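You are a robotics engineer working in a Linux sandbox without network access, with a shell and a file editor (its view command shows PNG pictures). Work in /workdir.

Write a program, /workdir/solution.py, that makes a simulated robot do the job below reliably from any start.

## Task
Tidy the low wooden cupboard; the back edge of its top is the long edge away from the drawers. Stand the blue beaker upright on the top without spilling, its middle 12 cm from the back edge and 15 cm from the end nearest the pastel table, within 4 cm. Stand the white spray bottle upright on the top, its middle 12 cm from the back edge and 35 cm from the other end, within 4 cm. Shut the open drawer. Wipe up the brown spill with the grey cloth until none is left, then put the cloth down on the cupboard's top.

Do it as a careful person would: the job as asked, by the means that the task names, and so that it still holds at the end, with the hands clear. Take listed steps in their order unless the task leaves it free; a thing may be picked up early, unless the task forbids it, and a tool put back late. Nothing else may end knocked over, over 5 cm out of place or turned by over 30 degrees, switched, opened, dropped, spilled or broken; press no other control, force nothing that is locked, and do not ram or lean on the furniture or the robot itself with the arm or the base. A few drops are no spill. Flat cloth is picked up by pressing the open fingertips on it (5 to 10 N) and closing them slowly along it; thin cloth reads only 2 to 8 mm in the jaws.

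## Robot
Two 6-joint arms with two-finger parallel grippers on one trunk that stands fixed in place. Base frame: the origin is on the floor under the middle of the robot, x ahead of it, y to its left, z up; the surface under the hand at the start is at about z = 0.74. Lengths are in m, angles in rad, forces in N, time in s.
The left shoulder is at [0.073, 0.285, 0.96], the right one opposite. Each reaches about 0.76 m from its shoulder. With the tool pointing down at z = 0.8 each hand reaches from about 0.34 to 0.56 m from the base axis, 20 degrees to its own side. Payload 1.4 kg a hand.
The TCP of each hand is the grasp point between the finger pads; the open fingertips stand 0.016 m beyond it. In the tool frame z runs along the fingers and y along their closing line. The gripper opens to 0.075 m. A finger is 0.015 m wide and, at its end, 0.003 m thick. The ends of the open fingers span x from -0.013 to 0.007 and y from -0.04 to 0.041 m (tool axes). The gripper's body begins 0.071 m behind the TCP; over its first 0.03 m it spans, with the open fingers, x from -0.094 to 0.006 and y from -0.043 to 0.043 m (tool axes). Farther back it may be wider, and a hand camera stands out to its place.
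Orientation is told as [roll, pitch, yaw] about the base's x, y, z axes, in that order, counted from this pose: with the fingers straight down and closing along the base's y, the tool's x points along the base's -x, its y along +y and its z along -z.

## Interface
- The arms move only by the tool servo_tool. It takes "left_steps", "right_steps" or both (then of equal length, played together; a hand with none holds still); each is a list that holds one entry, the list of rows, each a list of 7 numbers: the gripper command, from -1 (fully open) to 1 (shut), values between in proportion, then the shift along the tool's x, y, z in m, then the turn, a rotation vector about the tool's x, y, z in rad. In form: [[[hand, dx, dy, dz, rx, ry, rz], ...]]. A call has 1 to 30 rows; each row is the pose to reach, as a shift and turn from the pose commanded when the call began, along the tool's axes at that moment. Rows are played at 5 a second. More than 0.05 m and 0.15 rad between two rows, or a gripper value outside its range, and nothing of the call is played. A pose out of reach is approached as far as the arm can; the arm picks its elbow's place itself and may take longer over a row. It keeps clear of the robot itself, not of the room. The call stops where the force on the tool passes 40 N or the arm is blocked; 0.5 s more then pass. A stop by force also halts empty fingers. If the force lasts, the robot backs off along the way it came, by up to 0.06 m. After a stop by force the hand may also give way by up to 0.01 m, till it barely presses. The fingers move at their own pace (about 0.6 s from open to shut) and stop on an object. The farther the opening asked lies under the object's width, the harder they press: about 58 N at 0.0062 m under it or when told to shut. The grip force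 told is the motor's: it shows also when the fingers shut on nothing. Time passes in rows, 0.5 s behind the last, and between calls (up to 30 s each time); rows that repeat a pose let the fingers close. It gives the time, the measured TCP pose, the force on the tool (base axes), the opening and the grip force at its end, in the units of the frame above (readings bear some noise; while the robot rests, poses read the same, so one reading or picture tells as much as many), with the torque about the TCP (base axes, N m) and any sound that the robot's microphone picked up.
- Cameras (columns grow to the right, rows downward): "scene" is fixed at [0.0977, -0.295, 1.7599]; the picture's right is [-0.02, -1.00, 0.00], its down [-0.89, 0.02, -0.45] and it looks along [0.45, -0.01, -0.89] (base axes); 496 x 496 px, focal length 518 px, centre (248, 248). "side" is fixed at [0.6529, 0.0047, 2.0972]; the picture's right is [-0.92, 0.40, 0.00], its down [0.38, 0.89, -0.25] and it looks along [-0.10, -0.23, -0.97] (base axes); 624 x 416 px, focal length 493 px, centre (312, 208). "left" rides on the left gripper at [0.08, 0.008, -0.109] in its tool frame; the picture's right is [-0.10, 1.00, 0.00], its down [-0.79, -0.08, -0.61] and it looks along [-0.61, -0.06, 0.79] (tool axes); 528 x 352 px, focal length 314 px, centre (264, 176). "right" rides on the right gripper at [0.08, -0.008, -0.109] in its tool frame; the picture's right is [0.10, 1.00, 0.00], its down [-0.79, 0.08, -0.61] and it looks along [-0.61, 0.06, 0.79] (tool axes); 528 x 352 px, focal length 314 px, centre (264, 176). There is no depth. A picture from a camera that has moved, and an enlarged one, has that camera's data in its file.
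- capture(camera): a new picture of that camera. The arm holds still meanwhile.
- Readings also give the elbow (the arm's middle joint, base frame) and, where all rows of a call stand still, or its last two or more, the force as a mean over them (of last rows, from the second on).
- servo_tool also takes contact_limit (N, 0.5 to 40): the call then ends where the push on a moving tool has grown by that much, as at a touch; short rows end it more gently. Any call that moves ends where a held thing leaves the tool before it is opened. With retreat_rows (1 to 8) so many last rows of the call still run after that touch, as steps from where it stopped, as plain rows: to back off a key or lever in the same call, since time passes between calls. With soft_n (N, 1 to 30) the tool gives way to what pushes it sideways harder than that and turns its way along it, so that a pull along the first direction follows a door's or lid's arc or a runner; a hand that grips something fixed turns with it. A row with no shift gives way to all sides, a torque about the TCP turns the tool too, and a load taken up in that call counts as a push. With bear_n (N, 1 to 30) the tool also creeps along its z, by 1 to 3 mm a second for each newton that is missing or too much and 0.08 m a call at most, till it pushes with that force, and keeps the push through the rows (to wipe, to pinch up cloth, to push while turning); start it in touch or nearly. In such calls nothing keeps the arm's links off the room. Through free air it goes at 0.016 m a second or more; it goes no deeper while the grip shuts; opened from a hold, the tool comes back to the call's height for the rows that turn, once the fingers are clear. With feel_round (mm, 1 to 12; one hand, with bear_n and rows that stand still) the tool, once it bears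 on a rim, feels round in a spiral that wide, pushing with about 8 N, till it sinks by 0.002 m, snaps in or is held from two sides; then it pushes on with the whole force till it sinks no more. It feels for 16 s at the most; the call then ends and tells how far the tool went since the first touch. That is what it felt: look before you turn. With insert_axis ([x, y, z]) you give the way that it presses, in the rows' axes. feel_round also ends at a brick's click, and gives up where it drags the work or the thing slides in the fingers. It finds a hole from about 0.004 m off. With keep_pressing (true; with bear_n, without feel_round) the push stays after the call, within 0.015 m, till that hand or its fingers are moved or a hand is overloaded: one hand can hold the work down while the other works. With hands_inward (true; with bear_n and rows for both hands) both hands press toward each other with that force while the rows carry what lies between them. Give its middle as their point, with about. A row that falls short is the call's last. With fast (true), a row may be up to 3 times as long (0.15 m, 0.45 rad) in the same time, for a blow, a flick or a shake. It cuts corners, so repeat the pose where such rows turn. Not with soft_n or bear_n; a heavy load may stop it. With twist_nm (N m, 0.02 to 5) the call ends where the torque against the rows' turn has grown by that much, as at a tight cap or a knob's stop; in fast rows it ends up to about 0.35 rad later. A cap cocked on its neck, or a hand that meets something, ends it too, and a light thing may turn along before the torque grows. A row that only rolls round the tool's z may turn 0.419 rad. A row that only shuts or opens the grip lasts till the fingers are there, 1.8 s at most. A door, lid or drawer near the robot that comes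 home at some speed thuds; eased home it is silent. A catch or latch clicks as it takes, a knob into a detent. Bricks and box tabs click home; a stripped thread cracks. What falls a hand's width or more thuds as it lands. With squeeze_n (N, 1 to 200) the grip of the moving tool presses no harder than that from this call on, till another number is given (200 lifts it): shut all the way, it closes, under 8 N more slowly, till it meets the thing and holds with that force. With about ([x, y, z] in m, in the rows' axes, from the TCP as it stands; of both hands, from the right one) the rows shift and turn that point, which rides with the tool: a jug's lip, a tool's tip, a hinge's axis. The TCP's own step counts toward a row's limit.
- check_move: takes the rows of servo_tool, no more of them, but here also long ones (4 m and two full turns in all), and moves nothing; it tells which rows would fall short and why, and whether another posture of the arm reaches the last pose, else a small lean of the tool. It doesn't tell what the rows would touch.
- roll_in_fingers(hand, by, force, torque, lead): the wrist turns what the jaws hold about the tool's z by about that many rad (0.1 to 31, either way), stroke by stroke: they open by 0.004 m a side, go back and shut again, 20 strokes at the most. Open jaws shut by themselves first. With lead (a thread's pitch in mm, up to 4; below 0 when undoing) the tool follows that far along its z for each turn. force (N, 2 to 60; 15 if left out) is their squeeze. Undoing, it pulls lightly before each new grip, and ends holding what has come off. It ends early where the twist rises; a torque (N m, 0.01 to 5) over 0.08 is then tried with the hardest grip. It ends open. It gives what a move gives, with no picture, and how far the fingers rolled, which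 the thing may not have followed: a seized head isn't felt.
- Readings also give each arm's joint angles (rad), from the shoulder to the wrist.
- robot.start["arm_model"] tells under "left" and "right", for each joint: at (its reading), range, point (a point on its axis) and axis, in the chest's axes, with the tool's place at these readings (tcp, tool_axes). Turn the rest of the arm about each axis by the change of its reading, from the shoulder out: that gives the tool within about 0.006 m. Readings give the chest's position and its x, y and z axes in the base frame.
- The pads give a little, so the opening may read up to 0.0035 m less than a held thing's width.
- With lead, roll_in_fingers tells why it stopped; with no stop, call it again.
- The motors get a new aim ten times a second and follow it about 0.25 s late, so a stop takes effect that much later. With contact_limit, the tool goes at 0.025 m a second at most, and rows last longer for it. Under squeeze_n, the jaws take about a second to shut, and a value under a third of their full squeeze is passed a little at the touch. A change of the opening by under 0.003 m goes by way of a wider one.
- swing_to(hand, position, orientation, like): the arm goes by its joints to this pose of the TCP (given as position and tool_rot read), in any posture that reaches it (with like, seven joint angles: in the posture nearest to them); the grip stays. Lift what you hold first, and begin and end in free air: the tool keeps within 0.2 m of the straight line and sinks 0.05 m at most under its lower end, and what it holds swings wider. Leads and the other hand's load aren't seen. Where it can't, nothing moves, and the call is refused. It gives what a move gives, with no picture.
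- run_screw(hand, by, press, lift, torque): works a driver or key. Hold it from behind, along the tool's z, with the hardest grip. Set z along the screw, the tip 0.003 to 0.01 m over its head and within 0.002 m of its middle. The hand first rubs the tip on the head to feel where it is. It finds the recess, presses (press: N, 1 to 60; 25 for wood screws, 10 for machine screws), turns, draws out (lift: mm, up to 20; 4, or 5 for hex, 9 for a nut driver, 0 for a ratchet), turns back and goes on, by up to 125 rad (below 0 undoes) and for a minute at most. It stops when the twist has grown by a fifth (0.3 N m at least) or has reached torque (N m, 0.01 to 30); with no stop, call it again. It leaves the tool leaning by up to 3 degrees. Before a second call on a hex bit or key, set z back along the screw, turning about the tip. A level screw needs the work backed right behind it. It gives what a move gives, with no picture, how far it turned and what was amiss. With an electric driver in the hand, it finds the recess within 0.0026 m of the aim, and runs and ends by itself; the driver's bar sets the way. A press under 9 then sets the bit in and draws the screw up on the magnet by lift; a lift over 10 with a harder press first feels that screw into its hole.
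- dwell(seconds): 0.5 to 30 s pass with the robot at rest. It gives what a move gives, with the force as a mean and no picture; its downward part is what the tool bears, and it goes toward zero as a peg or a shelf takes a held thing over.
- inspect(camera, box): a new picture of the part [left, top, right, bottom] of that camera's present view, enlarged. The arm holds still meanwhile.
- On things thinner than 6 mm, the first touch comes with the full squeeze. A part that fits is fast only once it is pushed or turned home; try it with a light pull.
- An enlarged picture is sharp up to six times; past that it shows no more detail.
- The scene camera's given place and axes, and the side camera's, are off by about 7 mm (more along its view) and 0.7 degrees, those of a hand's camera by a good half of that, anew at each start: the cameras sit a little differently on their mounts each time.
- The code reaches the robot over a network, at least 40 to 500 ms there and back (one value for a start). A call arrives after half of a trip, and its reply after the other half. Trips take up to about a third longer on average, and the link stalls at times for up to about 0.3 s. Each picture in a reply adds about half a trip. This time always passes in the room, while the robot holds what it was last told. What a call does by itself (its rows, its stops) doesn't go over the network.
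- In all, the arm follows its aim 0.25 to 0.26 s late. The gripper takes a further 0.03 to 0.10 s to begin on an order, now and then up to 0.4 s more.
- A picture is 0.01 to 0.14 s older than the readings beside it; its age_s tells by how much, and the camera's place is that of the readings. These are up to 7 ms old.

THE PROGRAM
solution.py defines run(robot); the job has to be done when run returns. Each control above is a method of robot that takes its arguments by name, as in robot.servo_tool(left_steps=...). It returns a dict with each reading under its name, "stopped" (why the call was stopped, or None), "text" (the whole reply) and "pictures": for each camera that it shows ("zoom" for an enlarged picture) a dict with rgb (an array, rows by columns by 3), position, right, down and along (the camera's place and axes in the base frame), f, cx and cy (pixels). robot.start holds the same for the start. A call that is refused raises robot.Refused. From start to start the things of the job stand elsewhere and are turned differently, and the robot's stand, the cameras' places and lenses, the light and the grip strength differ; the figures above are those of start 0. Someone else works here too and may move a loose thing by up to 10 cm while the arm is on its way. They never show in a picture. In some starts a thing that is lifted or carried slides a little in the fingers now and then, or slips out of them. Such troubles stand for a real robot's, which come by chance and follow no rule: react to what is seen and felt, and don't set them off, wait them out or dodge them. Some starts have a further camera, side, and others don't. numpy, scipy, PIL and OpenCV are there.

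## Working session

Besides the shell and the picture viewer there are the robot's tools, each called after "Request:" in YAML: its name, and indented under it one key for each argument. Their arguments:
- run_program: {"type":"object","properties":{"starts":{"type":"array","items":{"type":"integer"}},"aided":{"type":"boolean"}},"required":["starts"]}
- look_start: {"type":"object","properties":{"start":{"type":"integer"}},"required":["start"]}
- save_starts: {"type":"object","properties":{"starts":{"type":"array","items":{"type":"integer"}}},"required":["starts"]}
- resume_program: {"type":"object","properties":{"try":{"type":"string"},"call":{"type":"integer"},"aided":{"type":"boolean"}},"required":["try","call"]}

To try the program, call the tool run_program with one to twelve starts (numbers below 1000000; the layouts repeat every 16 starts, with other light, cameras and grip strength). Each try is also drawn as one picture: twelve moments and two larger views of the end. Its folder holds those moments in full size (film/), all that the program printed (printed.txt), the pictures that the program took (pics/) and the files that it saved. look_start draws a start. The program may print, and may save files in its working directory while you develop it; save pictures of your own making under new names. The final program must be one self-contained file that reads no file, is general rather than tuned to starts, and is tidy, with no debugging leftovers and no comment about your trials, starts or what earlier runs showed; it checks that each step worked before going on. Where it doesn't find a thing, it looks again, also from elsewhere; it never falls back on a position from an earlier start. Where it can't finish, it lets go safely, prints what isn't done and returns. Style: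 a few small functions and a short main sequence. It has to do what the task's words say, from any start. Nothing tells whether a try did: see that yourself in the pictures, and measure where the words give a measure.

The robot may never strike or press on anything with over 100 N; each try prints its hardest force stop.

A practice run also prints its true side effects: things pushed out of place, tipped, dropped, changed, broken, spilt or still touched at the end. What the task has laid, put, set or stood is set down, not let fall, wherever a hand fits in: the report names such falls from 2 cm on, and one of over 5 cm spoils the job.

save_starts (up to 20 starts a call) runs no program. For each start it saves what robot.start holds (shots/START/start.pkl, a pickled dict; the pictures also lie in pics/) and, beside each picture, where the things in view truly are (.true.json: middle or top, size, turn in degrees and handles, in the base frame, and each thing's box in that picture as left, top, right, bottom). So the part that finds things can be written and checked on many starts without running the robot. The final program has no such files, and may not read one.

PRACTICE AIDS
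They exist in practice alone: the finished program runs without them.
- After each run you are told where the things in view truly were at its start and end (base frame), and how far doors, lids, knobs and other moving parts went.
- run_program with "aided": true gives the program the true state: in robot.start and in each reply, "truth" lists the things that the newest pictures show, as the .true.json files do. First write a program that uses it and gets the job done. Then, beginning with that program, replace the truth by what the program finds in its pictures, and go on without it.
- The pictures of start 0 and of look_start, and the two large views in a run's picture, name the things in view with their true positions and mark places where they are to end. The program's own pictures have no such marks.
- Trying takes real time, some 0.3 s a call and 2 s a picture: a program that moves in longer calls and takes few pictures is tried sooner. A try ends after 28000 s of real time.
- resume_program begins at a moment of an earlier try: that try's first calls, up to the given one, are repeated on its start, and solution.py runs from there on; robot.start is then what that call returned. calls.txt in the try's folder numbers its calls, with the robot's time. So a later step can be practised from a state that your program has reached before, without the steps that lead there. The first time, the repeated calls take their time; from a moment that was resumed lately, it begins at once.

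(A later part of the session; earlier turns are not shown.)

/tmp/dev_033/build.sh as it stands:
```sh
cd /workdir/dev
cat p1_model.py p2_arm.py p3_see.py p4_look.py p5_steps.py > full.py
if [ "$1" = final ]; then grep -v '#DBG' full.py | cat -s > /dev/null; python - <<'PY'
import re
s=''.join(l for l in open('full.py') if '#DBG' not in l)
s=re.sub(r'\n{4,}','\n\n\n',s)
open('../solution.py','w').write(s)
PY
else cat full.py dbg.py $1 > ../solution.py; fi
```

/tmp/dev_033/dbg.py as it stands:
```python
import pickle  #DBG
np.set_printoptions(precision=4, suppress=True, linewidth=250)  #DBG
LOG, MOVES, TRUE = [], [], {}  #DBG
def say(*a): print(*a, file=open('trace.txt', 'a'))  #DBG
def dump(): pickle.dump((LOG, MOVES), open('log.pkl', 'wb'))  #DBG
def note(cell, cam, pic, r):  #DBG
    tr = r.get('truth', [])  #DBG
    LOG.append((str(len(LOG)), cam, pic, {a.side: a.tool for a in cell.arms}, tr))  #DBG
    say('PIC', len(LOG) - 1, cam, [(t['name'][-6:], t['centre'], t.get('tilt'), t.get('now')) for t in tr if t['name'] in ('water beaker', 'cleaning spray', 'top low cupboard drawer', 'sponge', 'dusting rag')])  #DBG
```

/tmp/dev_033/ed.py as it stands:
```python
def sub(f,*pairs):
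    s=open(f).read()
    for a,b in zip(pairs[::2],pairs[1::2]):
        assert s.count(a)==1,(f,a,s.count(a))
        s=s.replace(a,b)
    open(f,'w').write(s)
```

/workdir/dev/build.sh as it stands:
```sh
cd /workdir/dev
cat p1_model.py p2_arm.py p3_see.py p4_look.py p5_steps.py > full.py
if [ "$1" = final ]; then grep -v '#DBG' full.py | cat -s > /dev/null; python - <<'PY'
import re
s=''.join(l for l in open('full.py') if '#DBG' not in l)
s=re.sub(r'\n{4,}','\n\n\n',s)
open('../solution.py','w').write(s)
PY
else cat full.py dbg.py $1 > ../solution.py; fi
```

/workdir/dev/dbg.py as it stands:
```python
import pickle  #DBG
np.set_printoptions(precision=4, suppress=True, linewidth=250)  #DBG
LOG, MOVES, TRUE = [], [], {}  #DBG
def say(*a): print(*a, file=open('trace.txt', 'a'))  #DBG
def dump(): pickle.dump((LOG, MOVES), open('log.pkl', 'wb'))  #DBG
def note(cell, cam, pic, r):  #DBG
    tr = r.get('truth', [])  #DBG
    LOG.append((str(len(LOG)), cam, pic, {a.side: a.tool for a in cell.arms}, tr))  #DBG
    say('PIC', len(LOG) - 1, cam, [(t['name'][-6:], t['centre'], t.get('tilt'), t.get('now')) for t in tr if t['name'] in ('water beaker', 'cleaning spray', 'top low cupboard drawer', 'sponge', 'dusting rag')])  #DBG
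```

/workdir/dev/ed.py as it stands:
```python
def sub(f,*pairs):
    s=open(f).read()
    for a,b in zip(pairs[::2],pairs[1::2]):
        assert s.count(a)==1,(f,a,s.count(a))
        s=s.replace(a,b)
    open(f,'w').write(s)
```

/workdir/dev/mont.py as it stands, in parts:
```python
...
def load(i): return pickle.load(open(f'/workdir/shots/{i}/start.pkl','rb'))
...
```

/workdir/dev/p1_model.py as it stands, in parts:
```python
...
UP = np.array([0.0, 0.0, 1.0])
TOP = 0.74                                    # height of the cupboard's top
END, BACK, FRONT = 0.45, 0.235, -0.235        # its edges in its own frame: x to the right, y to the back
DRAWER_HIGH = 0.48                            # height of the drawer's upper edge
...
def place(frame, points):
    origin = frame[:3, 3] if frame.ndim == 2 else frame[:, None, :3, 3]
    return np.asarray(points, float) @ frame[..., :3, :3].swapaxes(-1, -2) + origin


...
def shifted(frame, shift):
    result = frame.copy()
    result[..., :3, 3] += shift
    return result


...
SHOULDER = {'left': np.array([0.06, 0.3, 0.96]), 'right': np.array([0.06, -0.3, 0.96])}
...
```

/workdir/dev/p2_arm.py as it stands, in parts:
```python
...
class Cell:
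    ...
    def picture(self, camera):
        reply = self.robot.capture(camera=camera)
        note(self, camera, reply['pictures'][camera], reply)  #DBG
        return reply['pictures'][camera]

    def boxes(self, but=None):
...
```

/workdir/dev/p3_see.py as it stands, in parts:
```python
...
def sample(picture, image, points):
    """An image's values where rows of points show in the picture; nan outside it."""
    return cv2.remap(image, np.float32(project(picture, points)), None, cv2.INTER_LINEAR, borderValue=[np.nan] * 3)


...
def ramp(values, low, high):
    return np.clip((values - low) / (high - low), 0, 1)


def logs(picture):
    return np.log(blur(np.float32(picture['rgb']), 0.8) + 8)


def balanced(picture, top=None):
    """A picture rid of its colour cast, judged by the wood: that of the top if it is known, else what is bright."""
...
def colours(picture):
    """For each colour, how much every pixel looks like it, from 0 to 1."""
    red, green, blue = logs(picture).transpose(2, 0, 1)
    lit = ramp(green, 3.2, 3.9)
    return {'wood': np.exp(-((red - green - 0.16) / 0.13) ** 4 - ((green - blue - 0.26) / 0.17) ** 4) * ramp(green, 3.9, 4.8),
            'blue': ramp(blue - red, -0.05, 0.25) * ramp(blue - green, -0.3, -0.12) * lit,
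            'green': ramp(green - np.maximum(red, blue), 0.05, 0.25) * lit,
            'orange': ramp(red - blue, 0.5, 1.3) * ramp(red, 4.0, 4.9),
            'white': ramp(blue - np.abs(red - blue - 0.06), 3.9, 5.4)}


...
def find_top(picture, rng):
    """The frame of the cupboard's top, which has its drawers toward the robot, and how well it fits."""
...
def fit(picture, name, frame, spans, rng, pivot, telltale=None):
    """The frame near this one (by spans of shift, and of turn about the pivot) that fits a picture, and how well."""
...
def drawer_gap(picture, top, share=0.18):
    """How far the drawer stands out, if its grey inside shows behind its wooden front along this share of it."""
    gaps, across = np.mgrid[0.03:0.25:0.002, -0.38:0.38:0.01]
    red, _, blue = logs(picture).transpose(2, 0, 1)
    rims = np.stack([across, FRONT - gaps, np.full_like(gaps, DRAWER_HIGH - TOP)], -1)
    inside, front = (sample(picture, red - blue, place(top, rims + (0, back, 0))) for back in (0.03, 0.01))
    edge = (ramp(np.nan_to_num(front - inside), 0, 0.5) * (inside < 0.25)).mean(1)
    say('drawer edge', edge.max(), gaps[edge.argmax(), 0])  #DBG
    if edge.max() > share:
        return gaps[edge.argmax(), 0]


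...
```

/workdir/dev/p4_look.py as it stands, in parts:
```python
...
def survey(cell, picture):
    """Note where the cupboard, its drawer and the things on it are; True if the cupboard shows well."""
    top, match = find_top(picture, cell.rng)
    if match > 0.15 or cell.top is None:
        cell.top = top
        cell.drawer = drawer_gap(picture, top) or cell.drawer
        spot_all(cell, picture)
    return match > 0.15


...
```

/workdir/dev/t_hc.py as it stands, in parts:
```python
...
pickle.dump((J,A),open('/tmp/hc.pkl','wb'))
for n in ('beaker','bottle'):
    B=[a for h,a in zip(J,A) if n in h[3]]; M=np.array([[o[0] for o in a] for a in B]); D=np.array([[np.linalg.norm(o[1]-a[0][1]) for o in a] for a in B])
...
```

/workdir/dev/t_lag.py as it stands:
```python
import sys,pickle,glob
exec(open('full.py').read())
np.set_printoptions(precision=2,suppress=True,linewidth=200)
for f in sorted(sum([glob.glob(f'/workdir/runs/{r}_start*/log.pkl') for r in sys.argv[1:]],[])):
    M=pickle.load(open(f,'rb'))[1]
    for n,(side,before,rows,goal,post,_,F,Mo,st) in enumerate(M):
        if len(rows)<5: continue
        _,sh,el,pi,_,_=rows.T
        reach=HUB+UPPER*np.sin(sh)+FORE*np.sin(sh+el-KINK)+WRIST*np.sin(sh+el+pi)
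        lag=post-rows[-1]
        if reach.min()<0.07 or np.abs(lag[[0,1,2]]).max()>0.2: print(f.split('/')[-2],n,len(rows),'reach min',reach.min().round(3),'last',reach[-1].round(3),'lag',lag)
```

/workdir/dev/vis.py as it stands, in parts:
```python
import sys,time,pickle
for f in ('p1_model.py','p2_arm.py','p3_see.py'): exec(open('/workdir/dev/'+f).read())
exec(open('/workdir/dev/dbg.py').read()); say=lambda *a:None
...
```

```bash
cd /workdir/dev; export OMP_NUM_THREADS=1; sed -i "s/^for n in ('beaker','bottle'):/for n in [os.environ['ONLY']] if os.environ.get('ONLY') else ('beaker','bottle'):/" t_hc.py; cat >> t_hc.py <<'EOF'
for h,a in zip(J,A):
    if max(np.linalg.norm(o[1]-a[0][1]) for o in a)>0.008: print(h[0],h[1],*[(round(float(o[0]),2),o[1]) for o in a])
EOF
ONLY=beaker V=1 python t_hc.py v2.py; cat > v3.py <<'EOF'
exec(open('v2.py').read())
EOF
V=1 python t_bot.py beaker v3.py | head -8
```

```text
beaker 62 match min/5/50 [0.538 0.33  0.506 0.317 0.512] [0.624 0.534 0.583 0.561 0.594] [0.747 0.719 0.754 0.723 0.752] 
  shift 50/90/100 [0.    0.001 0.001 0.001 0.   ] [0.    0.001 0.001 0.001 0.001] [0.    0.092 0.002 0.092 0.001]
near vs far [0.004 0.005] [(0.006, '041_start155a', '6', 0.74), (0.006, '045_start160a', '6', 0.77), (0.006, '045_start170a', '6', 0.79), (0.007, '044_start23a', '8', 0.82), (0.007, '045_start10a', '6', 0.8), (0.009, '043_start165a', '6', 0.74), (0.012, '045_start181a', '6', 0.7)]
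044_start169a 6 (0.77, array([ 0.008,  0.   , -0.001])) (0.33, array([ 0.062, -0.051,  0.054])) (0.76, array([ 0.008,  0.   , -0.001])) (0.32, array([ 0.062, -0.051,  0.055])) (0.76, array([ 0.008,  0.   , -0.001]))
044_start23a 6 (0.54, array([ 0.011,  0.   , -0.005])) (0.48, array([-0.017, -0.004,  0.014])) (0.51, array([ 0.011,  0.   , -0.005])) (0.48, array([-0.017, -0.004,  0.014])) (0.52, array([ 0.011,  0.   , -0.005]))
044_start23a 10 (0.54, array([ 0.012,  0.002, -0.006])) (0.36, array([ 0.064, -0.041,  0.041])) (0.51, array([ 0.011,  0.002, -0.005])) (0.36, array([ 0.064, -0.041,  0.041])) (0.51, array([ 0.011,  0.002, -0.005]))
search true, fit true, search false, fit false
[[0.358 0.566 0.63  0.7   0.73  0.752 0.782 0.805 0.827]
 [0.203 0.302 0.317 0.383 0.421 0.457 0.503 0.521 0.569]
 [0.043 0.092 0.101 0.151 0.187 0.239 0.306 0.328 0.375]
 [0.017 0.021 0.029 0.071 0.109 0.153 0.191 0.209 0.229]]
2015 [0.358 0.203 0.107 0.05 ] -175
30 [0.463 0.241 0.19  0.102] 168
2024 [0.5   0.311 0.219 0.105] -139
```

```bash
cd /workdir/dev; export OMP_NUM_THREADS=1; python - <<'EOF'
from ed import sub
sub('p3_see.py',"'blue': ramp(blue - red, -0.05, 0.25) *","'blue': ramp(green - red, -0.03, 0.12) *")
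sub('p2_arm.py',"""        return reply['pictures'][camera]
""","""        picture = reply['pictures'][camera]
        return hand_balanced(picture) if camera in SHOULDER else balanced(picture, self.top)
""")
sub('p4_look.py','''find_top(picture, cell.rng)
    if match > 0.15 or cell.top is None:
        cell.top = top
''','''find_top(balanced(picture), cell.rng)
    if match > 0.15 or cell.top is None:
        cell.top, picture = top, balanced(picture, top)
''')
EOF
cat > t_dr3.py <<'EOF'
exec(open('vis.py').read())
S=pickle.load(open('/tmp/set2.pkl','rb')); P=[(k,balanced(p,top),top) for k,p,top,*_ in S]
gaps, across = np.mgrid[0.03:0.25:0.002, -0.38:0.38:0.01]; rims = np.stack([across, FRONT - gaps, np.full_like(gaps, DRAWER_HIGH - TOP)], -1); D=[]
for k,p,top in P:
    red,_,blue=logs(p).transpose(2,0,1); D.append((k,*(sample(p, red - blue, place(top, rims + (0, back, 0))) for back in (0.03, 0.01))))
for lim in (0.2,0.25,0.3,0.35,0.4):
    R=[(k,(ramp(np.nan_to_num(f-i),0,0.5)*(i<lim)).mean(1)) for k,i,f in D]; R=[(round(float(e.max()),2),round(float(gaps[e.argmax(),0]),3),k[-5:]) for k,e in R]
    print(lim,'open',sorted(r for r in R if r[2][-1]!='z')[:6],'shut',sorted(r for r in R if r[2][-1]=='z')[-3:])
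EOF
python t_dr3.py
cat > t_hn.py <<'EOF'
"""hand fits as the program makes them, with varied errors and seeds"""
exec(open('vis.py').read())
S={s[0]:s for s in pickle.load(open('/tmp/set2.pkl','rb'))}; H=pickle.load(open('/tmp/hands.pkl','rb')); FAR=float(sys.argv[1]); ERR=float(sys.argv[2])
J=[];cnt={}
for h in H:
    n=h[3].split()[1]; cnt[h[0],n]=cnt.get((h[0],n),0)+1
    if cnt[h[0],n]<=2 or ('23a' in h[0] and cnt[h[0],n]!=5): J.append((*h,cnt[h[0],n]==1))
if len(sys.argv)>3: J=[j for j in J if j[-1]]
def one(h):
    k,idx,p,line,tool,far=h; n=line.split()[1]; F=S[k][5][n]; up=(0.12 if n=='beaker' else 0.16)*UP; out=[]; rng=np.random.default_rng(1); q=hand_balanced(p)
    G,m=max((fit(q,n,F,[.025]*3+[.12,.12,0.2],rng,F[:3,3]+up) for _ in range(2)),key=lambda r:r[1]); ref=place(G,up); F=shifted(F,ref-F[:3,3]-up)
    for t in range(5):
        e=rng.normal(0,1,3)*(1,1,0.4); E=shifted(F,e/np.linalg.norm(e)*(ERR if far else 0.01))
        G,mm=fit(q,n,E,[FAR if far else .025]*3+[.12,.12,0.2],rng,E[:3,3]+up); out.append((mm,np.linalg.norm(place(G,up)-ref)))
    return m,np.array(out)
from multiprocessing import Pool
with Pool(2) as P: A=P.map(one,J,2)
print(len(J)*5,'fits; least match',min(a[0] for a in A))
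for h,(m,a) in zip(J,A):
    if a[:,1].max()>0.008: print(h[0],h[1],h[3].split()[1],'far' if h[-1] else 'near',round(m,2),a[a[:,1]>0.008].ravel())
EOF
python t_hn.py 0.055 0.035
```

```text
0.2 open [(0.06, 0.032, '185'), (0.07, 0.032, 't185a'), (0.08, 0.072, '1047'), (0.2, 0.114, 't191a'), (0.23, 0.088, '1017'), (0.23, 0.1, '9')] shut [(0.15, 0.092, 't144z'), (0.16, 0.094, 't158z'), (0.18, 0.09, 't173z')]
0.25 open [(0.08, 0.032, '185'), (0.08, 0.034, 't185a'), (0.09, 0.072, '1047'), (0.2, 0.114, 't191a'), (0.24, 0.094, '1033'), (0.25, 0.092, '1017')] shut [(0.15, 0.092, 't144z'), (0.17, 0.094, 't158z'), (0.19, 0.09, 't173z')]
0.3 open [(0.09, 0.032, 't185a'), (0.12, 0.072, '1047'), (0.14, 0.088, '185'), (0.2, 0.114, 't191a'), (0.24, 0.094, '1033'), (0.26, 0.094, '1017')] shut [(0.15, 0.092, 't144z'), (0.17, 0.094, 't158z'), (0.19, 0.09, 't173z')]
0.35 open [(0.1, 0.092, 't185a'), (0.14, 0.072, '1047'), (0.19, 0.09, '185'), (0.2, 0.114, 't191a'), (0.24, 0.094, '1033'), (0.26, 0.094, '1017')] shut [(0.15, 0.092, 't144z'), (0.17, 0.094, 't158z'), (0.19, 0.09, 't173z')]
0.4 open [(0.15, 0.12, '1047'), (0.16, 0.09, 't185a'), (0.2, 0.114, 't191a'), (0.24, 0.088, '185'), (0.24, 0.094, '1033'), (0.26, 0.094, '1017')] shut [(0.16, 0.092, 't144z'), (0.17, 0.094, 't158z'), (0.19, 0.09, 't173z')]
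585 fits; least match 0.19007703972705645
041_start153a 13 bottle far 0.28 [0.28  0.01  0.286 0.008]
043_start173a 13 bottle far 0.19 [0.179 0.021]
```

```bash
cd /workdir/dev; export OMP_NUM_THREADS=1; python t_hn.py 0.055 0.06 far
```

```text
285 fits; least match 0.19007703972705645
041_start153a 13 bottle far 0.28 [0.282 0.011 0.279 0.009]
041_start158a 13 bottle far 0.22 [0.192 0.009]
043_start165a 4 beaker far 0.83 [-0.    0.06]
043_start173a 4 beaker far 0.84 [-0.    0.06]
043_start173a 13 bottle far 0.19 [0.142 0.012 0.181 0.022 0.175 0.021]
044_start175a 13 bottle far 0.31 [0.306 0.012]
044_start169a 13 bottle far 0.3 [0.316 0.008 0.314 0.008]
045_start181a 4 beaker far 0.84 [-0.    0.06]
```

```bash
cd /workdir/dev; python - <<'EOF'
from ed import sub
sub('p3_see.py','(inside < 0.25)','(inside < 0.35)')
EOF
cat > x_noside.py <<'EOF'
_run = run
def run(robot):
    robot.start['pictures'].pop('side', None)
    _run(robot)
EOF
bash build.sh x_noside.py; python -m py_compile ../solution.py && echo ok
```

```text
ok
```

Request:
run_program:
  starts: [185,2009,1063,999,1047,2037,23,173,2023,2035]

```text
start 185: the program ran to its end; ended at 279 s after 148 calls; force stops 0; side effects: none; picture: runs/049_start185/film.png
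truly, at the start (base frame, m): water beaker middle [0.699, 0.416, 0.805], turned -33.0 degrees; low cupboard top top [0.506, 0.435, 0.74], turned -45.0 degrees; cleaning spray middle [0.312, 0.791, 0.875], turned -60.0 degrees; top low cupboard drawer middle [0.371, 0.301, 0.355], slid to 0.1 (shut 0.0, open 0.365); dusting rag middle [0.243, 0.566, 0.743]; sponge middle [0.583, 0.294, 0.756]; left low cupboard door middle [0.181, 0.425, 0.61], turned to 0.0 degrees (shut 0.0, open 108.0); right low cupboard door middle [0.496, 0.11, 0.61], turned to 0.0 degrees (shut 0.0, open 108.0)
truly, at the end (base frame, m): water beaker middle [0.779, 0.295, 0.805], turned -43.0 degrees; low cupboard top top [0.506, 0.435, 0.74], turned -45.0 degrees; cleaning spray middle [0.516, 0.586, 0.875], turned -115.0 degrees; top low cupboard drawer middle [0.442, 0.371, 0.355], slid to -0.0 (shut 0.0, open 0.365); dusting rag middle [0.277, 0.519, 0.754]; cleaning spray trigger middle [0.531, 0.619, 0.965], turned to -0.0 degrees (shut 0.0, open 20.0)
truly, parts that move: top low cupboard drawer slides from 0 (shut) to 365 (open) mm: 100 at the start, -0 to 100 on the way, -0 at the end; left low cupboard door turns from 0 (shut) to 108 (open) degrees: 0 at the start, 0 to 0 on the way, 0 at the end; right low cupboard door turns from 0 (shut) to 108 (open) degrees: 0 at the start, 0 to 0 on the way, 0 at the end; cleaning spray trigger turns from 0 (shut) to 20 (open) degrees: -0 at the start, -0 to -0 on the way, -0 at the end
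Done: stand the beaker at its place
Done: stand the bottle at its place
Done: shut the drawer
Done: wipe up the spill and put the cloth down

start 2009: the program ran to its end; ended at 329 s after 148 calls; force stops 0; side effects: none; picture: runs/049_start2009/film.png
truly, at the start (base frame, m): water beaker middle [0.699, 0.416, 0.805], turned -33.0 degrees; low cupboard top top [0.506, 0.435, 0.74], turned -45.0 degrees; cleaning spray middle [0.312, 0.791, 0.875], turned -60.0 degrees; top low cupboard drawer middle [0.371, 0.301, 0.355], slid to 0.1 (shut 0.0, open 0.365); dusting rag middle [0.243, 0.566, 0.743]; sponge middle [0.583, 0.294, 0.756]; left low cupboard door middle [0.181, 0.425, 0.61], turned to 0.0 degrees (shut 0.0, open 108.0)
truly, at the end (base frame, m): water beaker middle [0.793, 0.297, 0.805], turned -53.0 degrees; low cupboard top top [0.506, 0.435, 0.74], turned -45.0 degrees; cleaning spray middle [0.51, 0.571, 0.875], turned -114.0 degrees; top low cupboard drawer middle [0.442, 0.371, 0.355], slid to -0.0 (shut 0.0, open 0.365); dusting rag middle [0.268, 0.542, 0.753]
truly, parts that move: top low cupboard drawer slides from 0 (shut) to 365 (open) mm: 100 at the start, -0 to 100 on the way, -0 at the end; left low cupboard door turns from 0 (shut) to 108 (open) degrees: 0 at the start, 0 to 0 on the way, 0 at the end; right low cupboard door turns from 0 (shut) to 108 (open) degrees: 0 at the start, 0 to 0 on the way, 0 at the end; cleaning spray trigger turns from 0 (shut) to 20 (open) degrees: -0 at the start, -0 to -0 on the way, -0 at the end
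Done: stand the beaker at its place
Done: stand the bottle at its place
Done: shut the drawer
Done: wipe up the spill and put the cloth down

start 1063: the program ran to its end; ended at 284 s after 151 calls; force stops 0; side effects: none; picture: runs/049_start1063/film.png
truly, at the start (base frame, m): water beaker middle [0.764, 0.42, 0.805], turned -134.0 degrees; low cupboard top top [0.505, 0.435, 0.74], turned -45.0 degrees; cleaning spray middle [0.387, 0.732, 0.875], turned 9.0 degrees; top low cupboard drawer middle [0.371, 0.301, 0.355], slid to 0.1 (shut 0.0, open 0.365); dusting rag middle [0.243, 0.566, 0.743]; sponge middle [0.592, 0.239, 0.756]; cleaning spray trigger middle [0.351, 0.726, 0.965], turned to -0.0 degrees (shut 0.0, open 20.0); left low cupboard door middle [0.181, 0.425, 0.61], turned to 0.0 degrees (shut 0.0, open 108.0); right low cupboard door middle [0.496, 0.11, 0.61], turned to 0.0 degrees (shut 0.0, open 108.0)
truly, at the end (base frame, m): water beaker middle [0.782, 0.307, 0.805], turned -142.0 degrees; low cupboard top top [0.505, 0.435, 0.74], turned -45.0 degrees; cleaning spray middle [0.51, 0.578, 0.875], turned 33.0 degrees; top low cupboard drawer middle [0.442, 0.371, 0.355], slid to -0.0 (shut 0.0, open 0.365); dusting rag middle [0.264, 0.558, 0.758]; cleaning spray trigger middle [0.479, 0.558, 0.965], turned to -0.0 degrees (shut 0.0, open 20.0)
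truly, parts that move: top low cupboard drawer slides from 0 (shut) to 365 (open) mm: 100 at the start, -0 to 100 on the way, -0 at the end; cleaning spray trigger turns from 0 (shut) to 20 (open) degrees: -0 at the start, -0 to -0 on the way, -0 at the end; left low cupboard door turns from 0 (shut) to 108 (open) degrees: 0 at the start, 0 to 0 on the way, 0 at the end; right low cupboard door turns from 0 (shut) to 108 (open) degrees: 0 at the start, 0 to 0 on the way, 0 at the end; bottom low cupboard drawer slides from 0 (shut) to 365 (open) mm: 0 at the start, 0 to 0 on the way, 0 at the end
Done: stand the beaker at its place
Done: stand the bottle at its place
Done: shut the drawer
Done: wipe up the spill and put the cloth down

start 999: the program ran to its end; ended at 275 s after 141 calls; force stops 1, the hardest at 40 N; side effects: none; picture: runs/049_start999/film.png
truly, at the start (base frame, m): water beaker middle [0.764, 0.42, 0.805], turned -134.0 degrees; low cupboard top top [0.506, 0.435, 0.74], turned -45.0 degrees; cleaning spray middle [0.387, 0.731, 0.875], turned 9.0 degrees; top low cupboard drawer middle [0.371, 0.301, 0.355], slid to 0.1 (shut 0.0, open 0.365); dusting rag middle [0.243, 0.566, 0.743]; cleaning spray trigger middle [0.351, 0.726, 0.965], turned to -0.0 degrees (shut 0.0, open 20.0); left low cupboard door middle [0.181, 0.425, 0.61], turned to 0.0 degrees (shut 0.0, open 108.0); sponge middle [0.592, 0.238, 0.756]; right low cupboard door middle [0.496, 0.11, 0.61], turned to 0.0 degrees (shut 0.0, open 108.0)
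truly, at the end (base frame, m): water beaker middle [0.768, 0.304, 0.805], turned -134.0 degrees; low cupboard top top [0.506, 0.435, 0.74], turned -45.0 degrees; cleaning spray middle [0.514, 0.583, 0.875], turned 34.0 degrees; top low cupboard drawer middle [0.442, 0.371, 0.355], slid to -0.0 (shut 0.0, open 0.365); dusting rag middle [0.282, 0.571, 0.756]
truly, parts that move: top low cupboard drawer slides from 0 (shut) to 365 (open) mm: 100 at the start, -0 to 100 on the way, -0 at the end; cleaning spray trigger turns from 0 (shut) to 20 (open) degrees: -0 at the start, -0 to -0 on the way, -0 at the end; left low cupboard door turns from 0 (shut) to 108 (open) degrees: 0 at the start, 0 to 0 on the way, 0 at the end; right low cupboard door turns from 0 (shut) to 108 (open) degrees: 0 at the start, 0 to 0 on the way, 0 at the end
Done: stand the beaker at its place
Done: stand the bottle at its place
Done: shut the drawer
Done: wipe up the spill and put the cloth down

start 1047: the program ran to its end; ended at 299 s after 148 calls; force stops 0; side effects: none; picture: runs/049_start1047/film.png
truly, at the start (base frame, m): water beaker middle [0.764, 0.42, 0.805], turned -134.0 degrees; low cupboard top top [0.506, 0.435, 0.74], turned -45.0 degrees; cleaning spray middle [0.387, 0.731, 0.875], turned 9.0 degrees; top low cupboard drawer middle [0.371, 0.301, 0.355], slid to 0.1 (shut 0.0, open 0.365); dusting rag middle [0.243, 0.566, 0.743]; cleaning spray trigger middle [0.351, 0.726, 0.965], turned to -0.0 degrees (shut 0.0, open 20.0); sponge middle [0.592, 0.238, 0.756]; left low cupboard door middle [0.181, 0.425, 0.61], turned to 0.0 degrees (shut 0.0, open 108.0); right low cupboard door middle [0.496, 0.11, 0.61], turned to 0.0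 degrees (shut 0.0, open 108.0)
truly, at the end (base frame, m): water beaker middle [0.801, 0.289, 0.805], turned -159.0 degrees; low cupboard top top [0.506, 0.435, 0.74], turned -45.0 degrees; cleaning spray middle [0.518, 0.563, 0.875], turned 31.0 degrees; top low cupboard drawer middle [0.441, 0.371, 0.355], slid to 0.0009 (shut 0.0, open 0.365); dusting rag middle [0.26, 0.54, 0.753]; cleaning spray trigger middle [0.487, 0.544, 0.965], turned to -0.0 degrees (shut 0.0, open 20.0)
truly, parts that move: top low cupboard drawer slides from 0 (shut) to 365 (open) mm: 100 at the start, 0.9 to 100 on the way, 0.9 at the end; cleaning spray trigger turns from 0 (shut) to 20 (open) degrees: -0 at the start, -0 to -0 on the way, -0 at the end; left low cupboard door turns from 0 (shut) to 108 (open) degrees: 0 at the start, 0 to 0 on the way, 0 at the end; right low cupboard door turns from 0 (shut) to 108 (open) degrees: 0 at the start, 0 to 0 on the way, 0 at the end
Done: stand the beaker at its place
Done: stand the bottle at its place
Done: shut the drawer
Done: wipe up the spill and put the cloth down

start 2037: the program ran to its end; ended at 313 s after 161 calls; force stops 0; side effects: none; picture: runs/049_start2037/film.png
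truly, at the start (base frame, m): water beaker middle [0.194, -0.591, 0.805], turned -82.0 degrees; low cupboard top top [0.3, -0.515, 0.74], turned -180.0 degrees; cleaning spray middle [0.514, -0.697, 0.875], turned 163.0 degrees; top low cupboard drawer middle [0.3, -0.325, 0.355], slid to 0.1 (shut 0.0, open 0.365); dusting rag middle [0.578, -0.422, 0.743]; cleaning spray trigger middle [0.549, -0.708, 0.965], turned to -0.0 degrees (shut 0.0, open 20.0)
truly, at the end (base frame, m): water beaker middle [0.011, -0.595, 0.805], turned -110.0 degrees; low cupboard top top [0.3, -0.515, 0.74], turned -180.0 degrees; cleaning spray middle [0.387, -0.625, 0.875], turned 100.0 degrees; top low cupboard drawer middle [0.3, -0.425, 0.355], slid to 0.0003 (shut 0.0, open 0.365); dusting rag middle [0.57, -0.421, 0.755]; cleaning spray trigger middle [0.393, -0.661, 0.965], turned to -0.0 degrees (shut 0.0, open 20.0)
truly, parts that move: top low cupboard drawer slides from 0 (shut) to 365 (open) mm: 100 at the start, 0.3 to 100 on the way, 0.3 at the end; cleaning spray trigger turns from 0 (shut) to 20 (open) degrees: -0 at the start, -0 to -0 on the way, -0 at the end; right low cupboard door turns from 0 (shut) to 108 (open) degrees: 0 at the start, 0 to 0 on the way, 0 at the end; left low cupboard door turns from 0 (shut) to 108 (open) degrees: 0 at the start, 0 to 0 on the way, 0 at the end; bottom low cupboard drawer slides from 0 (shut) to 365 (open) mm: 0 at the start, 0 to 0 on the way, 0 at the end
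Done: stand the beaker at its place
Done: stand the bottle at its place
Done: shut the drawer
Done: wipe up the spill and put the cloth down

start 23: the program ran to its end; ended at 322 s after 151 calls; force stops 0; side effects: none; picture: runs/049_start23/film.png
truly, at the start (base frame, m): water beaker middle [0.764, 0.42, 0.805], turned -134.0 degrees; low cupboard top top [0.506, 0.435, 0.74], turned -45.0 degrees; cleaning spray middle [0.387, 0.731, 0.875], turned 9.0 degrees; top low cupboard drawer middle [0.371, 0.301, 0.355], slid to 0.1 (shut 0.0, open 0.365); dusting rag middle [0.243, 0.566, 0.743]; sponge middle [0.592, 0.238, 0.756]; left low cupboard door middle [0.181, 0.425, 0.61], turned to 0.0 degrees (shut 0.0, open 108.0); cleaning spray trigger middle [0.351, 0.726, 0.965], turned to -0.0 degrees (shut 0.0, open 20.0)
truly, at the end (base frame, m): water beaker middle [0.78, 0.304, 0.805], turned -141.0 degrees; low cupboard top top [0.506, 0.435, 0.74], turned -45.0 degrees; cleaning spray middle [0.499, 0.578, 0.875], turned 34.0 degrees; top low cupboard drawer middle [0.442, 0.371, 0.355], slid to -0.0 (shut 0.0, open 0.365); dusting rag middle [0.284, 0.559, 0.752]
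truly, parts that move: top low cupboard drawer slides from 0 (shut) to 365 (open) mm: 100 at the start, -0 to 100 on the way, -0 at the end; left low cupboard door turns from 0 (shut) to 108 (open) degrees: 0 at the start, 0 to 0 on the way, 0 at the end; cleaning spray trigger turns from 0 (shut) to 20 (open) degrees: -0 at the start, -0 to -0 on the way, -0 at the end; right low cupboard door turns from 0 (shut) to 108 (open) degrees: 0 at the start, 0 to 0 on the way, 0 at the end
Done: stand the beaker at its place
Done: stand the bottle at its place
Done: shut the drawer
Done: wipe up the spill and put the cloth down

start 173: the program ran to its end; ended at 272 s after 133 calls; force stops 0; side effects: none; picture: runs/049_start173/film.png
truly, at the start (base frame, m): water beaker middle [0.203, -0.586, 0.805], turned -52.0 degrees; low cupboard top top [0.3, -0.515, 0.74], turned -180.0 degrees; cleaning spray middle [0.623, -0.674, 0.875], turned -149.0 degrees; top low cupboard drawer middle [0.3, -0.325, 0.355], slid to 0.1 (shut 0.0, open 0.365); dusting rag middle [0.578, -0.422, 0.743]; sponge middle [0.016, -0.47, 0.756]
truly, at the end (base frame, m): water beaker middle [0.008, -0.614, 0.805], turned -96.0 degrees; low cupboard top top [0.3, -0.515, 0.74], turned -180.0 degrees; cleaning spray middle [0.401, -0.629, 0.875], turned 105.0 degrees; top low cupboard drawer middle [0.3, -0.425, 0.355], slid to -0.0 (shut 0.0, open 0.365); dusting rag middle [0.561, -0.456, 0.755]; sponge middle [0.016, -0.47, 0.756]
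truly, parts that move: top low cupboard drawer slides from 0 (shut) to 365 (open) mm: 100 at the start, -0 to 100 on the way, -0 at the end; right low cupboard door turns from 0 (shut) to 108 (open) degrees: 0 at the start, 0 to 0 on the way, 0 at the end; cleaning spray trigger turns from 0 (shut) to 20 (open) degrees: -0 at the start, -0 to -0 on the way, -0 at the end; left low cupboard door turns from 0 (shut) to 108 (open) degrees: 0 at the start, 0 to 0 on the way, 0 at the end; bottom low cupboard drawer slides from 0 (shut) to 365 (open) mm: 0 at the start, 0 to 0 on the way, 0 at the end
Done: stand the beaker at its place
Done: stand the bottle at its place
Done: shut the drawer
Done: wipe up the spill and put the cloth down

start 2023: the program ran to its end; ended at 261 s after 144 calls; force stops 0; side effects: none; picture: runs/049_start2023/film.png
truly, at the start (base frame, m): water beaker middle [0.764, 0.42, 0.805], turned -134.0 degrees; low cupboard top top [0.505, 0.435, 0.74], turned -45.0 degrees; cleaning spray middle [0.387, 0.732, 0.875], turned 9.0 degrees; top low cupboard drawer middle [0.371, 0.301, 0.355], slid to 0.1 (shut 0.0, open 0.365); dusting rag middle [0.243, 0.566, 0.743]; left low cupboard door middle [0.181, 0.425, 0.61], turned to 0.0 degrees (shut 0.0, open 108.0); sponge middle [0.592, 0.239, 0.756]; cleaning spray trigger middle [0.351, 0.726, 0.965], turned to -0.0 degrees (shut 0.0, open 20.0); right low cupboard door middle [0.496, 0.11, 0.61], turned to 0.0 degrees (shut 0.0, open 108.0)
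truly, at the end (base frame, m): water beaker middle [0.781, 0.299, 0.805], turned -146.0 degrees; low cupboard top top [0.505, 0.435, 0.74], turned -45.0 degrees; cleaning spray middle [0.503, 0.574, 0.875], turned 33.0 degrees; top low cupboard drawer middle [0.442, 0.371, 0.355], slid to -0.0 (shut 0.0, open 0.365); dusting rag middle [0.292, 0.561, 0.754]
truly, parts that move: top low cupboard drawer slides from 0 (shut) to 365 (open) mm: 100 at the start, -0 to 100 on the way, -0 at the end; left low cupboard door turns from 0 (shut) to 108 (open) degrees: 0 at the start, 0 to 0 on the way, 0 at the end; cleaning spray trigger turns from 0 (shut) to 20 (open) degrees: -0 at the start, -0 to -0 on the way, -0 at the end; right low cupboard door turns from 0 (shut) to 108 (open) degrees: 0 at the start, 0 to 0 on the way, 0 at the end
Done: stand the beaker at its place
Done: stand the bottle at its place
Done: shut the drawer
Done: wipe up the spill and put the cloth down

start 2035: the program ran to its end; ended at 269 s after 138 calls; force stops 0; side effects: none; picture: runs/049_start2035/film.png
truly, at the start (base frame, m): water beaker middle [0.549, -0.459, 0.805], turned -172.0 degrees; low cupboard top top [0.576, -0.293, 0.74], turned -135.0 degrees; cleaning spray middle [0.816, -0.276, 0.875], turned 155.0 degrees; top low cupboard drawer middle [0.442, -0.159, 0.355], slid to 0.1 (shut 0.0, open 0.365); dusting rag middle [0.708, -0.031, 0.743]; lid middle [0.006, -0.701, 0.877], turned -135.0 degrees; sponge middle [0.337, -0.47, 0.756]; spare rice jar middle [0.006, -0.701, 0.807], turned -135.0 degrees
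truly, at the end (base frame, m): water beaker middle [0.436, -0.584, 0.805], turned 168.0 degrees; low cupboard top top [0.576, -0.293, 0.74], turned -135.0 degrees; cleaning spray middle [0.708, -0.312, 0.875], turned 153.0 degrees; top low cupboard drawer middle [0.513, -0.23, 0.355], slid to -0.0 (shut 0.0, open 0.365); dusting rag middle [0.652, -0.09, 0.755]; lid middle [0.006, -0.701, 0.877], turned -135.0 degrees; sponge middle [0.337, -0.47, 0.756]; spare rice jar middle [0.006, -0.701, 0.807], turned -135.0 degrees
truly, parts that move: top low cupboard drawer slides from 0 (shut) to 365 (open) mm: 100 at the start, -0 to 100 on the way, -0 at the end; cleaning spray trigger turns from 0 (shut) to 20 (open) degrees: -0 at the start, -0 to -0 on the way, -0 at the end; right low cupboard door turns from 0 (shut) to 108 (open) degrees: 0 at the start, 0 to 0 on the way, 0 at the end; left low cupboard door turns from 0 (shut) to 108 (open) degrees: 0 at the start, 0 to 0 on the way, 0 at the end
Done: stand the beaker at its place
Done: stand the bottle at its place
Done: shut the drawer
Done: wipe up the spill and put the cloth down
```

```bash
cd /workdir/dev; export OMP_NUM_THREADS=1; grep -n -B14 -A6 'stopped' ../runs/049_start999/trace.txt | cut -c1-300; grep -H 'sight' ../runs/049_start999/trace.txt; grep -H 'aligned\|drawer edge' ../runs/049_start{185,1047}/trace.txt; grep -h 'OFF' ../runs/049_start{999,2037}/trace.txt; python t_lag.py 045 049; cat mk_z.py t_z2.py; python mk_z.py 049; python t_z2.py 049
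```

```text
111-    l 2 t 146.1 [0.3015, 0.1343, 0.4545] err [-10.  -7.   0.] F [-7.7, -5.4, 5.3] gap 0.0 q [-0.93  1.77  1.4   0.03  0.66 -0.18] lag [-38. -29.  15.  13. -77. -28.]   
112-    l 2 t 147.3 [0.3023, 0.1351, 0.4544] err [-12.  -9.   0.] F [-11.2, -9.1, 6.8] gap 0.0 q [-0.93  1.77  1.4   0.04  0.66 -0.18] lag [ -55.  -32.   10.   19. -122.  -46.]   
113-    l 2 t 148.5 [0.3026, 0.1357, 0.4548] err [-11.  -8.   1.] F [-14.3, -8.8, 7.1] gap 0.0 q [-0.93  1.77  1.4   0.04  0.67 -0.17] lag [ -66.  -34.    8.   12. -159.  -52.]   
114-    l 2 t 149.8 [0.3046, 0.1389, 0.4548] err [-9. -5.  1.] F [-12.8, -8.3, 8.9] gap 0.0 q [-0.92  1.77  1.4   0.03  0.67 -0.16] lag [ -67.  -34.    8.    0. -195.  -50.]   
115-    l 2 t 150.9 [0.3114, 0.1458, 0.4548] err [-5. -1.  1.] F [-10.9, -9.4, 1.2] gap 0.0 q [-0.9   1.78  1.4   0.    0.69 -0.14] lag [ -64.  -36.   14.  -25. -222.  -49.]   
116-    l 2 t 152.1 [0.3189, 0.1527, 0.454] err [-6. -2.  0.] F [-12.9, -8.8, 4.2] gap 0.0 q [-0.88  1.79  1.39 -0.01  0.71 -0.11] lag [ -65.  -30.    5.    2. -217.  -62.]   
117-    l 1 t 153.3 [0.3254, 0.1587, 0.4536] err [-5. -1. -0.] F [-10.2, -11.0, 2.8] gap 0.0 q [-0.86  1.79  1.4  -0.05  0.73 -0.08] lag [ -60.  -30.   17.  -12. -214.  -53.]   
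118-    l 2 t 154.5 [0.3325, 0.1659, 0.453] err [-5. -2. -0.] F [-10.2, -10.9, 3.4] gap 0.0 q [-0.83  1.8   1.4  -0.08  0.75 -0.04] lag [ -62.  -30.   18.   -1. -214.  -59.]   
119-    l 1 t 155.4 [0.3381, 0.171, 0.4526] err [-5. -2. -1.] F [-12.9, -10.8, 4.8] gap 0.0 q [-0.82  1.81  1.4  -0.1   0.76 -0.01] lag [ -60.  -29.   21.    3. -214.  -57.]   
120-    l 1 t 156.4 [0.344, 0.1774, 0.452] err [-5. -1. -1.] F [-12.0, -8.8, 5.7] gap 0.0 q [-0.8   1.82  1.38 -0.12  0.78  0.02] lag [ -60.  -22.   15.   12. -201.  -58.]   
121-    l 2 t 157.6 [0.3511, 0.1841, 0.4517] err [-5. -2. -1.] F [-12.0, -9.3, 3.4] gap 0.0 q [-0.78  1.84  1.38 -0.16  0.8   0.05] lag [ -64.  -21.   16.   27. -195.  -66.]   
122-    l 1 t 158.6 [0.3565, 0.1895, 0.4511] err [-5. -2. -2.] F [-11.4, -11.3, 1.0] gap 0.0 q [-0.76  1.84  1.37 -0.18  0.82  0.08] lag [ -61.  -19.   15.   39. -191.  -70.]   
123-    l 1 t 159.5 [0.3612, 0.1943, 0.4506] err [-6. -3. -2.] F [-11.5, -10.7, 3.9] gap 0.0 q [-0.74  1.85  1.37 -0.21  0.82  0.12] lag [ -63.  -20.   22.   42. -193.  -69.]   
124-    l 1 t 160.5 [0.3675, 0.2005, 0.4501] err [-5. -2. -2.] F [-11.7, -9.3, 4.8] gap 0.0 q [-0.72  1.87  1.36 -0.23  0.85  0.15] lag [ -61.  -15.   17.   49. -180.  -68.]   
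125:    l 1 t 161.8 [0.3688, 0.201, 0.4443] err [-9. -7. -8.] F [-0.2, -2.0, -3.0] gap 0.0 q [-0.71  1.87  1.36 -0.26  0.8   0.18] lag [ -63.  -19.   29.   54. -228.  -73.]  stopped in row 1 (left hand): the force on the tool passed its limit at 40 N (the readings are from after the stop); the comma
126-    l 1 t 162.8 [0.3694, 0.2029, 0.4462] err [1. 2. 2.] F [-0.6, -1.8, 1.7] gap 0.0 q [-0.71  1.87  1.36 -0.27  0.82  0.18] lag [ -2. -12.   2.   7.  13.  -2.]   ['stops so far: 1, the hardest at 40 N']
127-    l 7 t 164.9 [0.2784, 0.1229, 0.4481] err [ 6. 20. -7.] F [-0.2, 1.6, -1.5] gap 0.0 q [-1.    1.8   1.33  0.15  0.64 -0.3 ] lag [ 14.  46. -46.  29.  69.  13.]   ['stops so far: 1, the hardest at 40 N']
128-    l 30 t 172.4 [0.3083, 0.1168, 1.1394] err [71. -1. -8.] F [1.8, -0.8, 2.3] gap 0.075 q [-0.48 -0.48  1.87  0.74 -0.23 -0.21] lag [ 27. -11.  -4.  -6. -23.  -2.]   ['stops so far: 1, the hardest at 40 N']
129-    l 6 t 174.4 [0.236, 0.1253, 1.1521] err [-1.  7.  5.] F [-0.4, -0.3, 1.3] gap 0.075 q [-0.74 -0.77  1.99  0.77 -0.06 -0.  ] lag [ 56. -16. -10.  18. -56.  -0.]   ['stops so far: 1, the hardest at 40 N']
130-PIC 21 scene []
131-drawer edge 0.06947529 0.062
../runs/049_start999/trace.txt:sight beaker 0.59 [ 0.0017 -0.045  -0.0095] [ 1.  -1.3  7.9] 
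../runs/049_start999/trace.txt:sight beaker 0.7 [0.0031 0.0019 0.004 ] [0.8 0.3 4.9] 
../runs/049_start999/trace.txt:sight bottle 0.4 [-0.0008  0.001  -0.0059] [ 0.3  2.3 -0.2] 
../runs/049_start999/trace.txt:sight bottle 0.4 [ 0.0024 -0.0004 -0.0009] [ 0.1  4.6 -0.4] 
../runs/049_start185/trace.txt:drawer edge 0.18736888 0.088
../runs/049_start185/trace.txt:drawer edge 0.091801226 0.036
../runs/049_start185/trace.txt:drawer edge 0.11459503 0.09
../runs/049_start185/trace.txt:aligned 0.2 [ 2.2 -0.1 -1.1]
../runs/049_start185/trace.txt:drawer edge 0.0 0.03
../runs/049_start185/trace.txt:aligned 0.1 [ 0.8 -0.5 -1. ]
../runs/049_start185/trace.txt:drawer edge 0.05250357 0.108
../runs/049_start185/trace.txt:aligned 0.14 [ 2.1 -0.8  1.6]
../runs/049_start185/trace.txt:drawer edge 0.5940932 0.092
../runs/049_start185/trace.txt:drawer edge 0.10267822 0.036
../runs/049_start1047/trace.txt:drawer edge 0.13532792 0.07200000000000001
../runs/049_start1047/trace.txt:drawer edge 0.10450564 0.126
../runs/049_start1047/trace.txt:drawer edge 0.11756232 0.07200000000000001
../runs/049_start1047/trace.txt:aligned 0.2 [ 0.2  1.4 -1.8]
../runs/049_start1047/trace.txt:drawer edge 0.0 0.03
../runs/049_start1047/trace.txt:aligned 0.09 [1.5 2.1 0.6]
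../runs/049_start1047/trace.txt:drawer edge 0.011173946 0.108
../runs/049_start1047/trace.txt:aligned 0.13 [ 3.5  0.5 -1.8]
../runs/049_start1047/trace.txt:drawer edge 0.58505595 0.094
../runs/049_start1047/trace.txt:drawer edge 0.1079093 0.07200000000000001
OFF beaker [-0.0961  0.068   0.    ]
OFF beaker [-0.0109 -0.0143 -0.    ]
OFF bottle [-0.1853  0.0162  0.    ]
OFF bottle [ 0.0134  0.0014 -0.    ]
OFF beaker [-0.0109 -0.0144  0.    ]
OFF bottle [0.0134 0.0014 0.    ]
OFF beaker [-0.1941 -0.0218 -0.    ]
OFF beaker [ 0.0222  0.0202 -0.    ]
OFF beaker [ 0.0001 -0.0086  0.    ]
OFF bottle [-0.1181  0.0678 -0.    ]
OFF bottle [ 0.0097 -0.0014 -0.    ]
OFF beaker [ 0.0042 -0.0105 -0.    ]
OFF bottle [ 0.0098 -0.0012 -0.    ]
import sys,pickle,glob,os,numpy as np
exec(open('full.py').read()); exec(open('dbg.py').read())
from util import loadpic
say=lambda *a:None
rng=np.random.default_rng(0)
D=pickle.load(open('zooms.pkl','rb')) if os.path.exists('zooms.pkl') else {}
for f in sorted(sum([glob.glob(f'/workdir/runs/{r}_start*') for r in sys.argv[1:]],[])):
    k=f.split('/')[-1]
    if k in D: continue
    zs=sorted(glob.glob(f+'/pics/*zoom.png'))
    if not zs: continue
    sc=[p for p in sorted(glob.glob(f+'/pics/*scene.png'))]
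    p=loadpic(sc[1]); top,_=find_top(p,rng)
    v=flat_view(p,top,[])
    c,l,s,_=cv2.connectedComponentsWithStats(np.uint8(puddle(v)))
    cand=[i for i in range(1,c) if abs(FLAT[l==i][:,0].mean())<0.06 and abs(FLAT[l==i][:,1].mean()+0.13)<0.04]
    sp=l==max(cand,key=lambda i:s[i,4])
    D[k]=(top,sp,zs); print(k,len(zs),sp.sum(),flush=True)
pickle.dump(D,open('zooms.pkl','wb'))
import sys,pickle,numpy as np
exec(open('full.py').read()); exec(open('dbg.py').read())
from util import loadpic,tile
D=pickle.load(open('zooms.pkl','rb'))
ims=[]
for k in D:
    if k[:3] not in sys.argv[1:]: continue
    top,sp,zs=D[k]
    for z in zs:
        p=loadpic(z); v=flat_view(p,top,[])
        st=stains(v)&grown(sp,0.03)
        i,j=np.int32(np.argwhere(sp).mean(0))
        # fine rectified, contrast raised
        P=FLAT[i,j]+np.moveaxis(np.mgrid[-0.14:0.14:0.0007,0.11:-0.10:-0.0007,0:1][...,0],0,-1).swapaxes(0,1)
        im=cv2.remap(p['rgb'][:,:,::-1].copy(),np.float32(project(p,place(top,P))),None,cv2.INTER_CUBIC)
        L=np.log(np.float32(im)+8); L=L-blur(L,25)
        im=np.uint8(np.clip(128+400*L,0,255))
        for m,c in ((sp,(0,255,0)),(st,(0,0,255))):
            M=cv2.remap(np.uint8(m),np.float32((P[...,1]-FLAT[0,0,1])/CELL),np.float32((P[...,0]+END)/CELL),cv2.INTER_NEAREST)
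            cs,_=cv2.findContours(cv2.dilate(M,np.ones((9,9))),cv2.RETR_LIST,cv2.CHAIN_APPROX_NONE)
            for cc in cs:
                for q in cc[::4,0]: im[q[1],q[0]]=c
        cv2.putText(im,f'{k} {st.sum()}',(2,14),0,0.5,(0,255,255),1); ims.append(im)
cv2.imwrite('v.png',tile(ims,5))
049_start1047 1 2080
049_start1063 1 2255
049_start173 1 2182
049_start185 1 2048Traceback (most recent call last):
  File "/workdir/dev/mk_z.py", line 17, in <module>
    sp=l==max(cand,key=lambda i:s[i,4])
          ~~~^^^^^^^^^^^^^^^^^^^^^^^^^^
ValueError: max() iterable argument is empty
Traceback (most recent call last):
  File "/workdir/dev/t_z2.py", line 24, in <module>
    cv2.imwrite('v.png',tile(ims,5))
                        ~~~~^^^^^^^
  File "/workdir/dev/util.py", line 31, in tile
    H=max(i.shape[0] for i in ims);W=max(i.shape[1] for i in ims)
ValueError: max() iterable argument is empty
```

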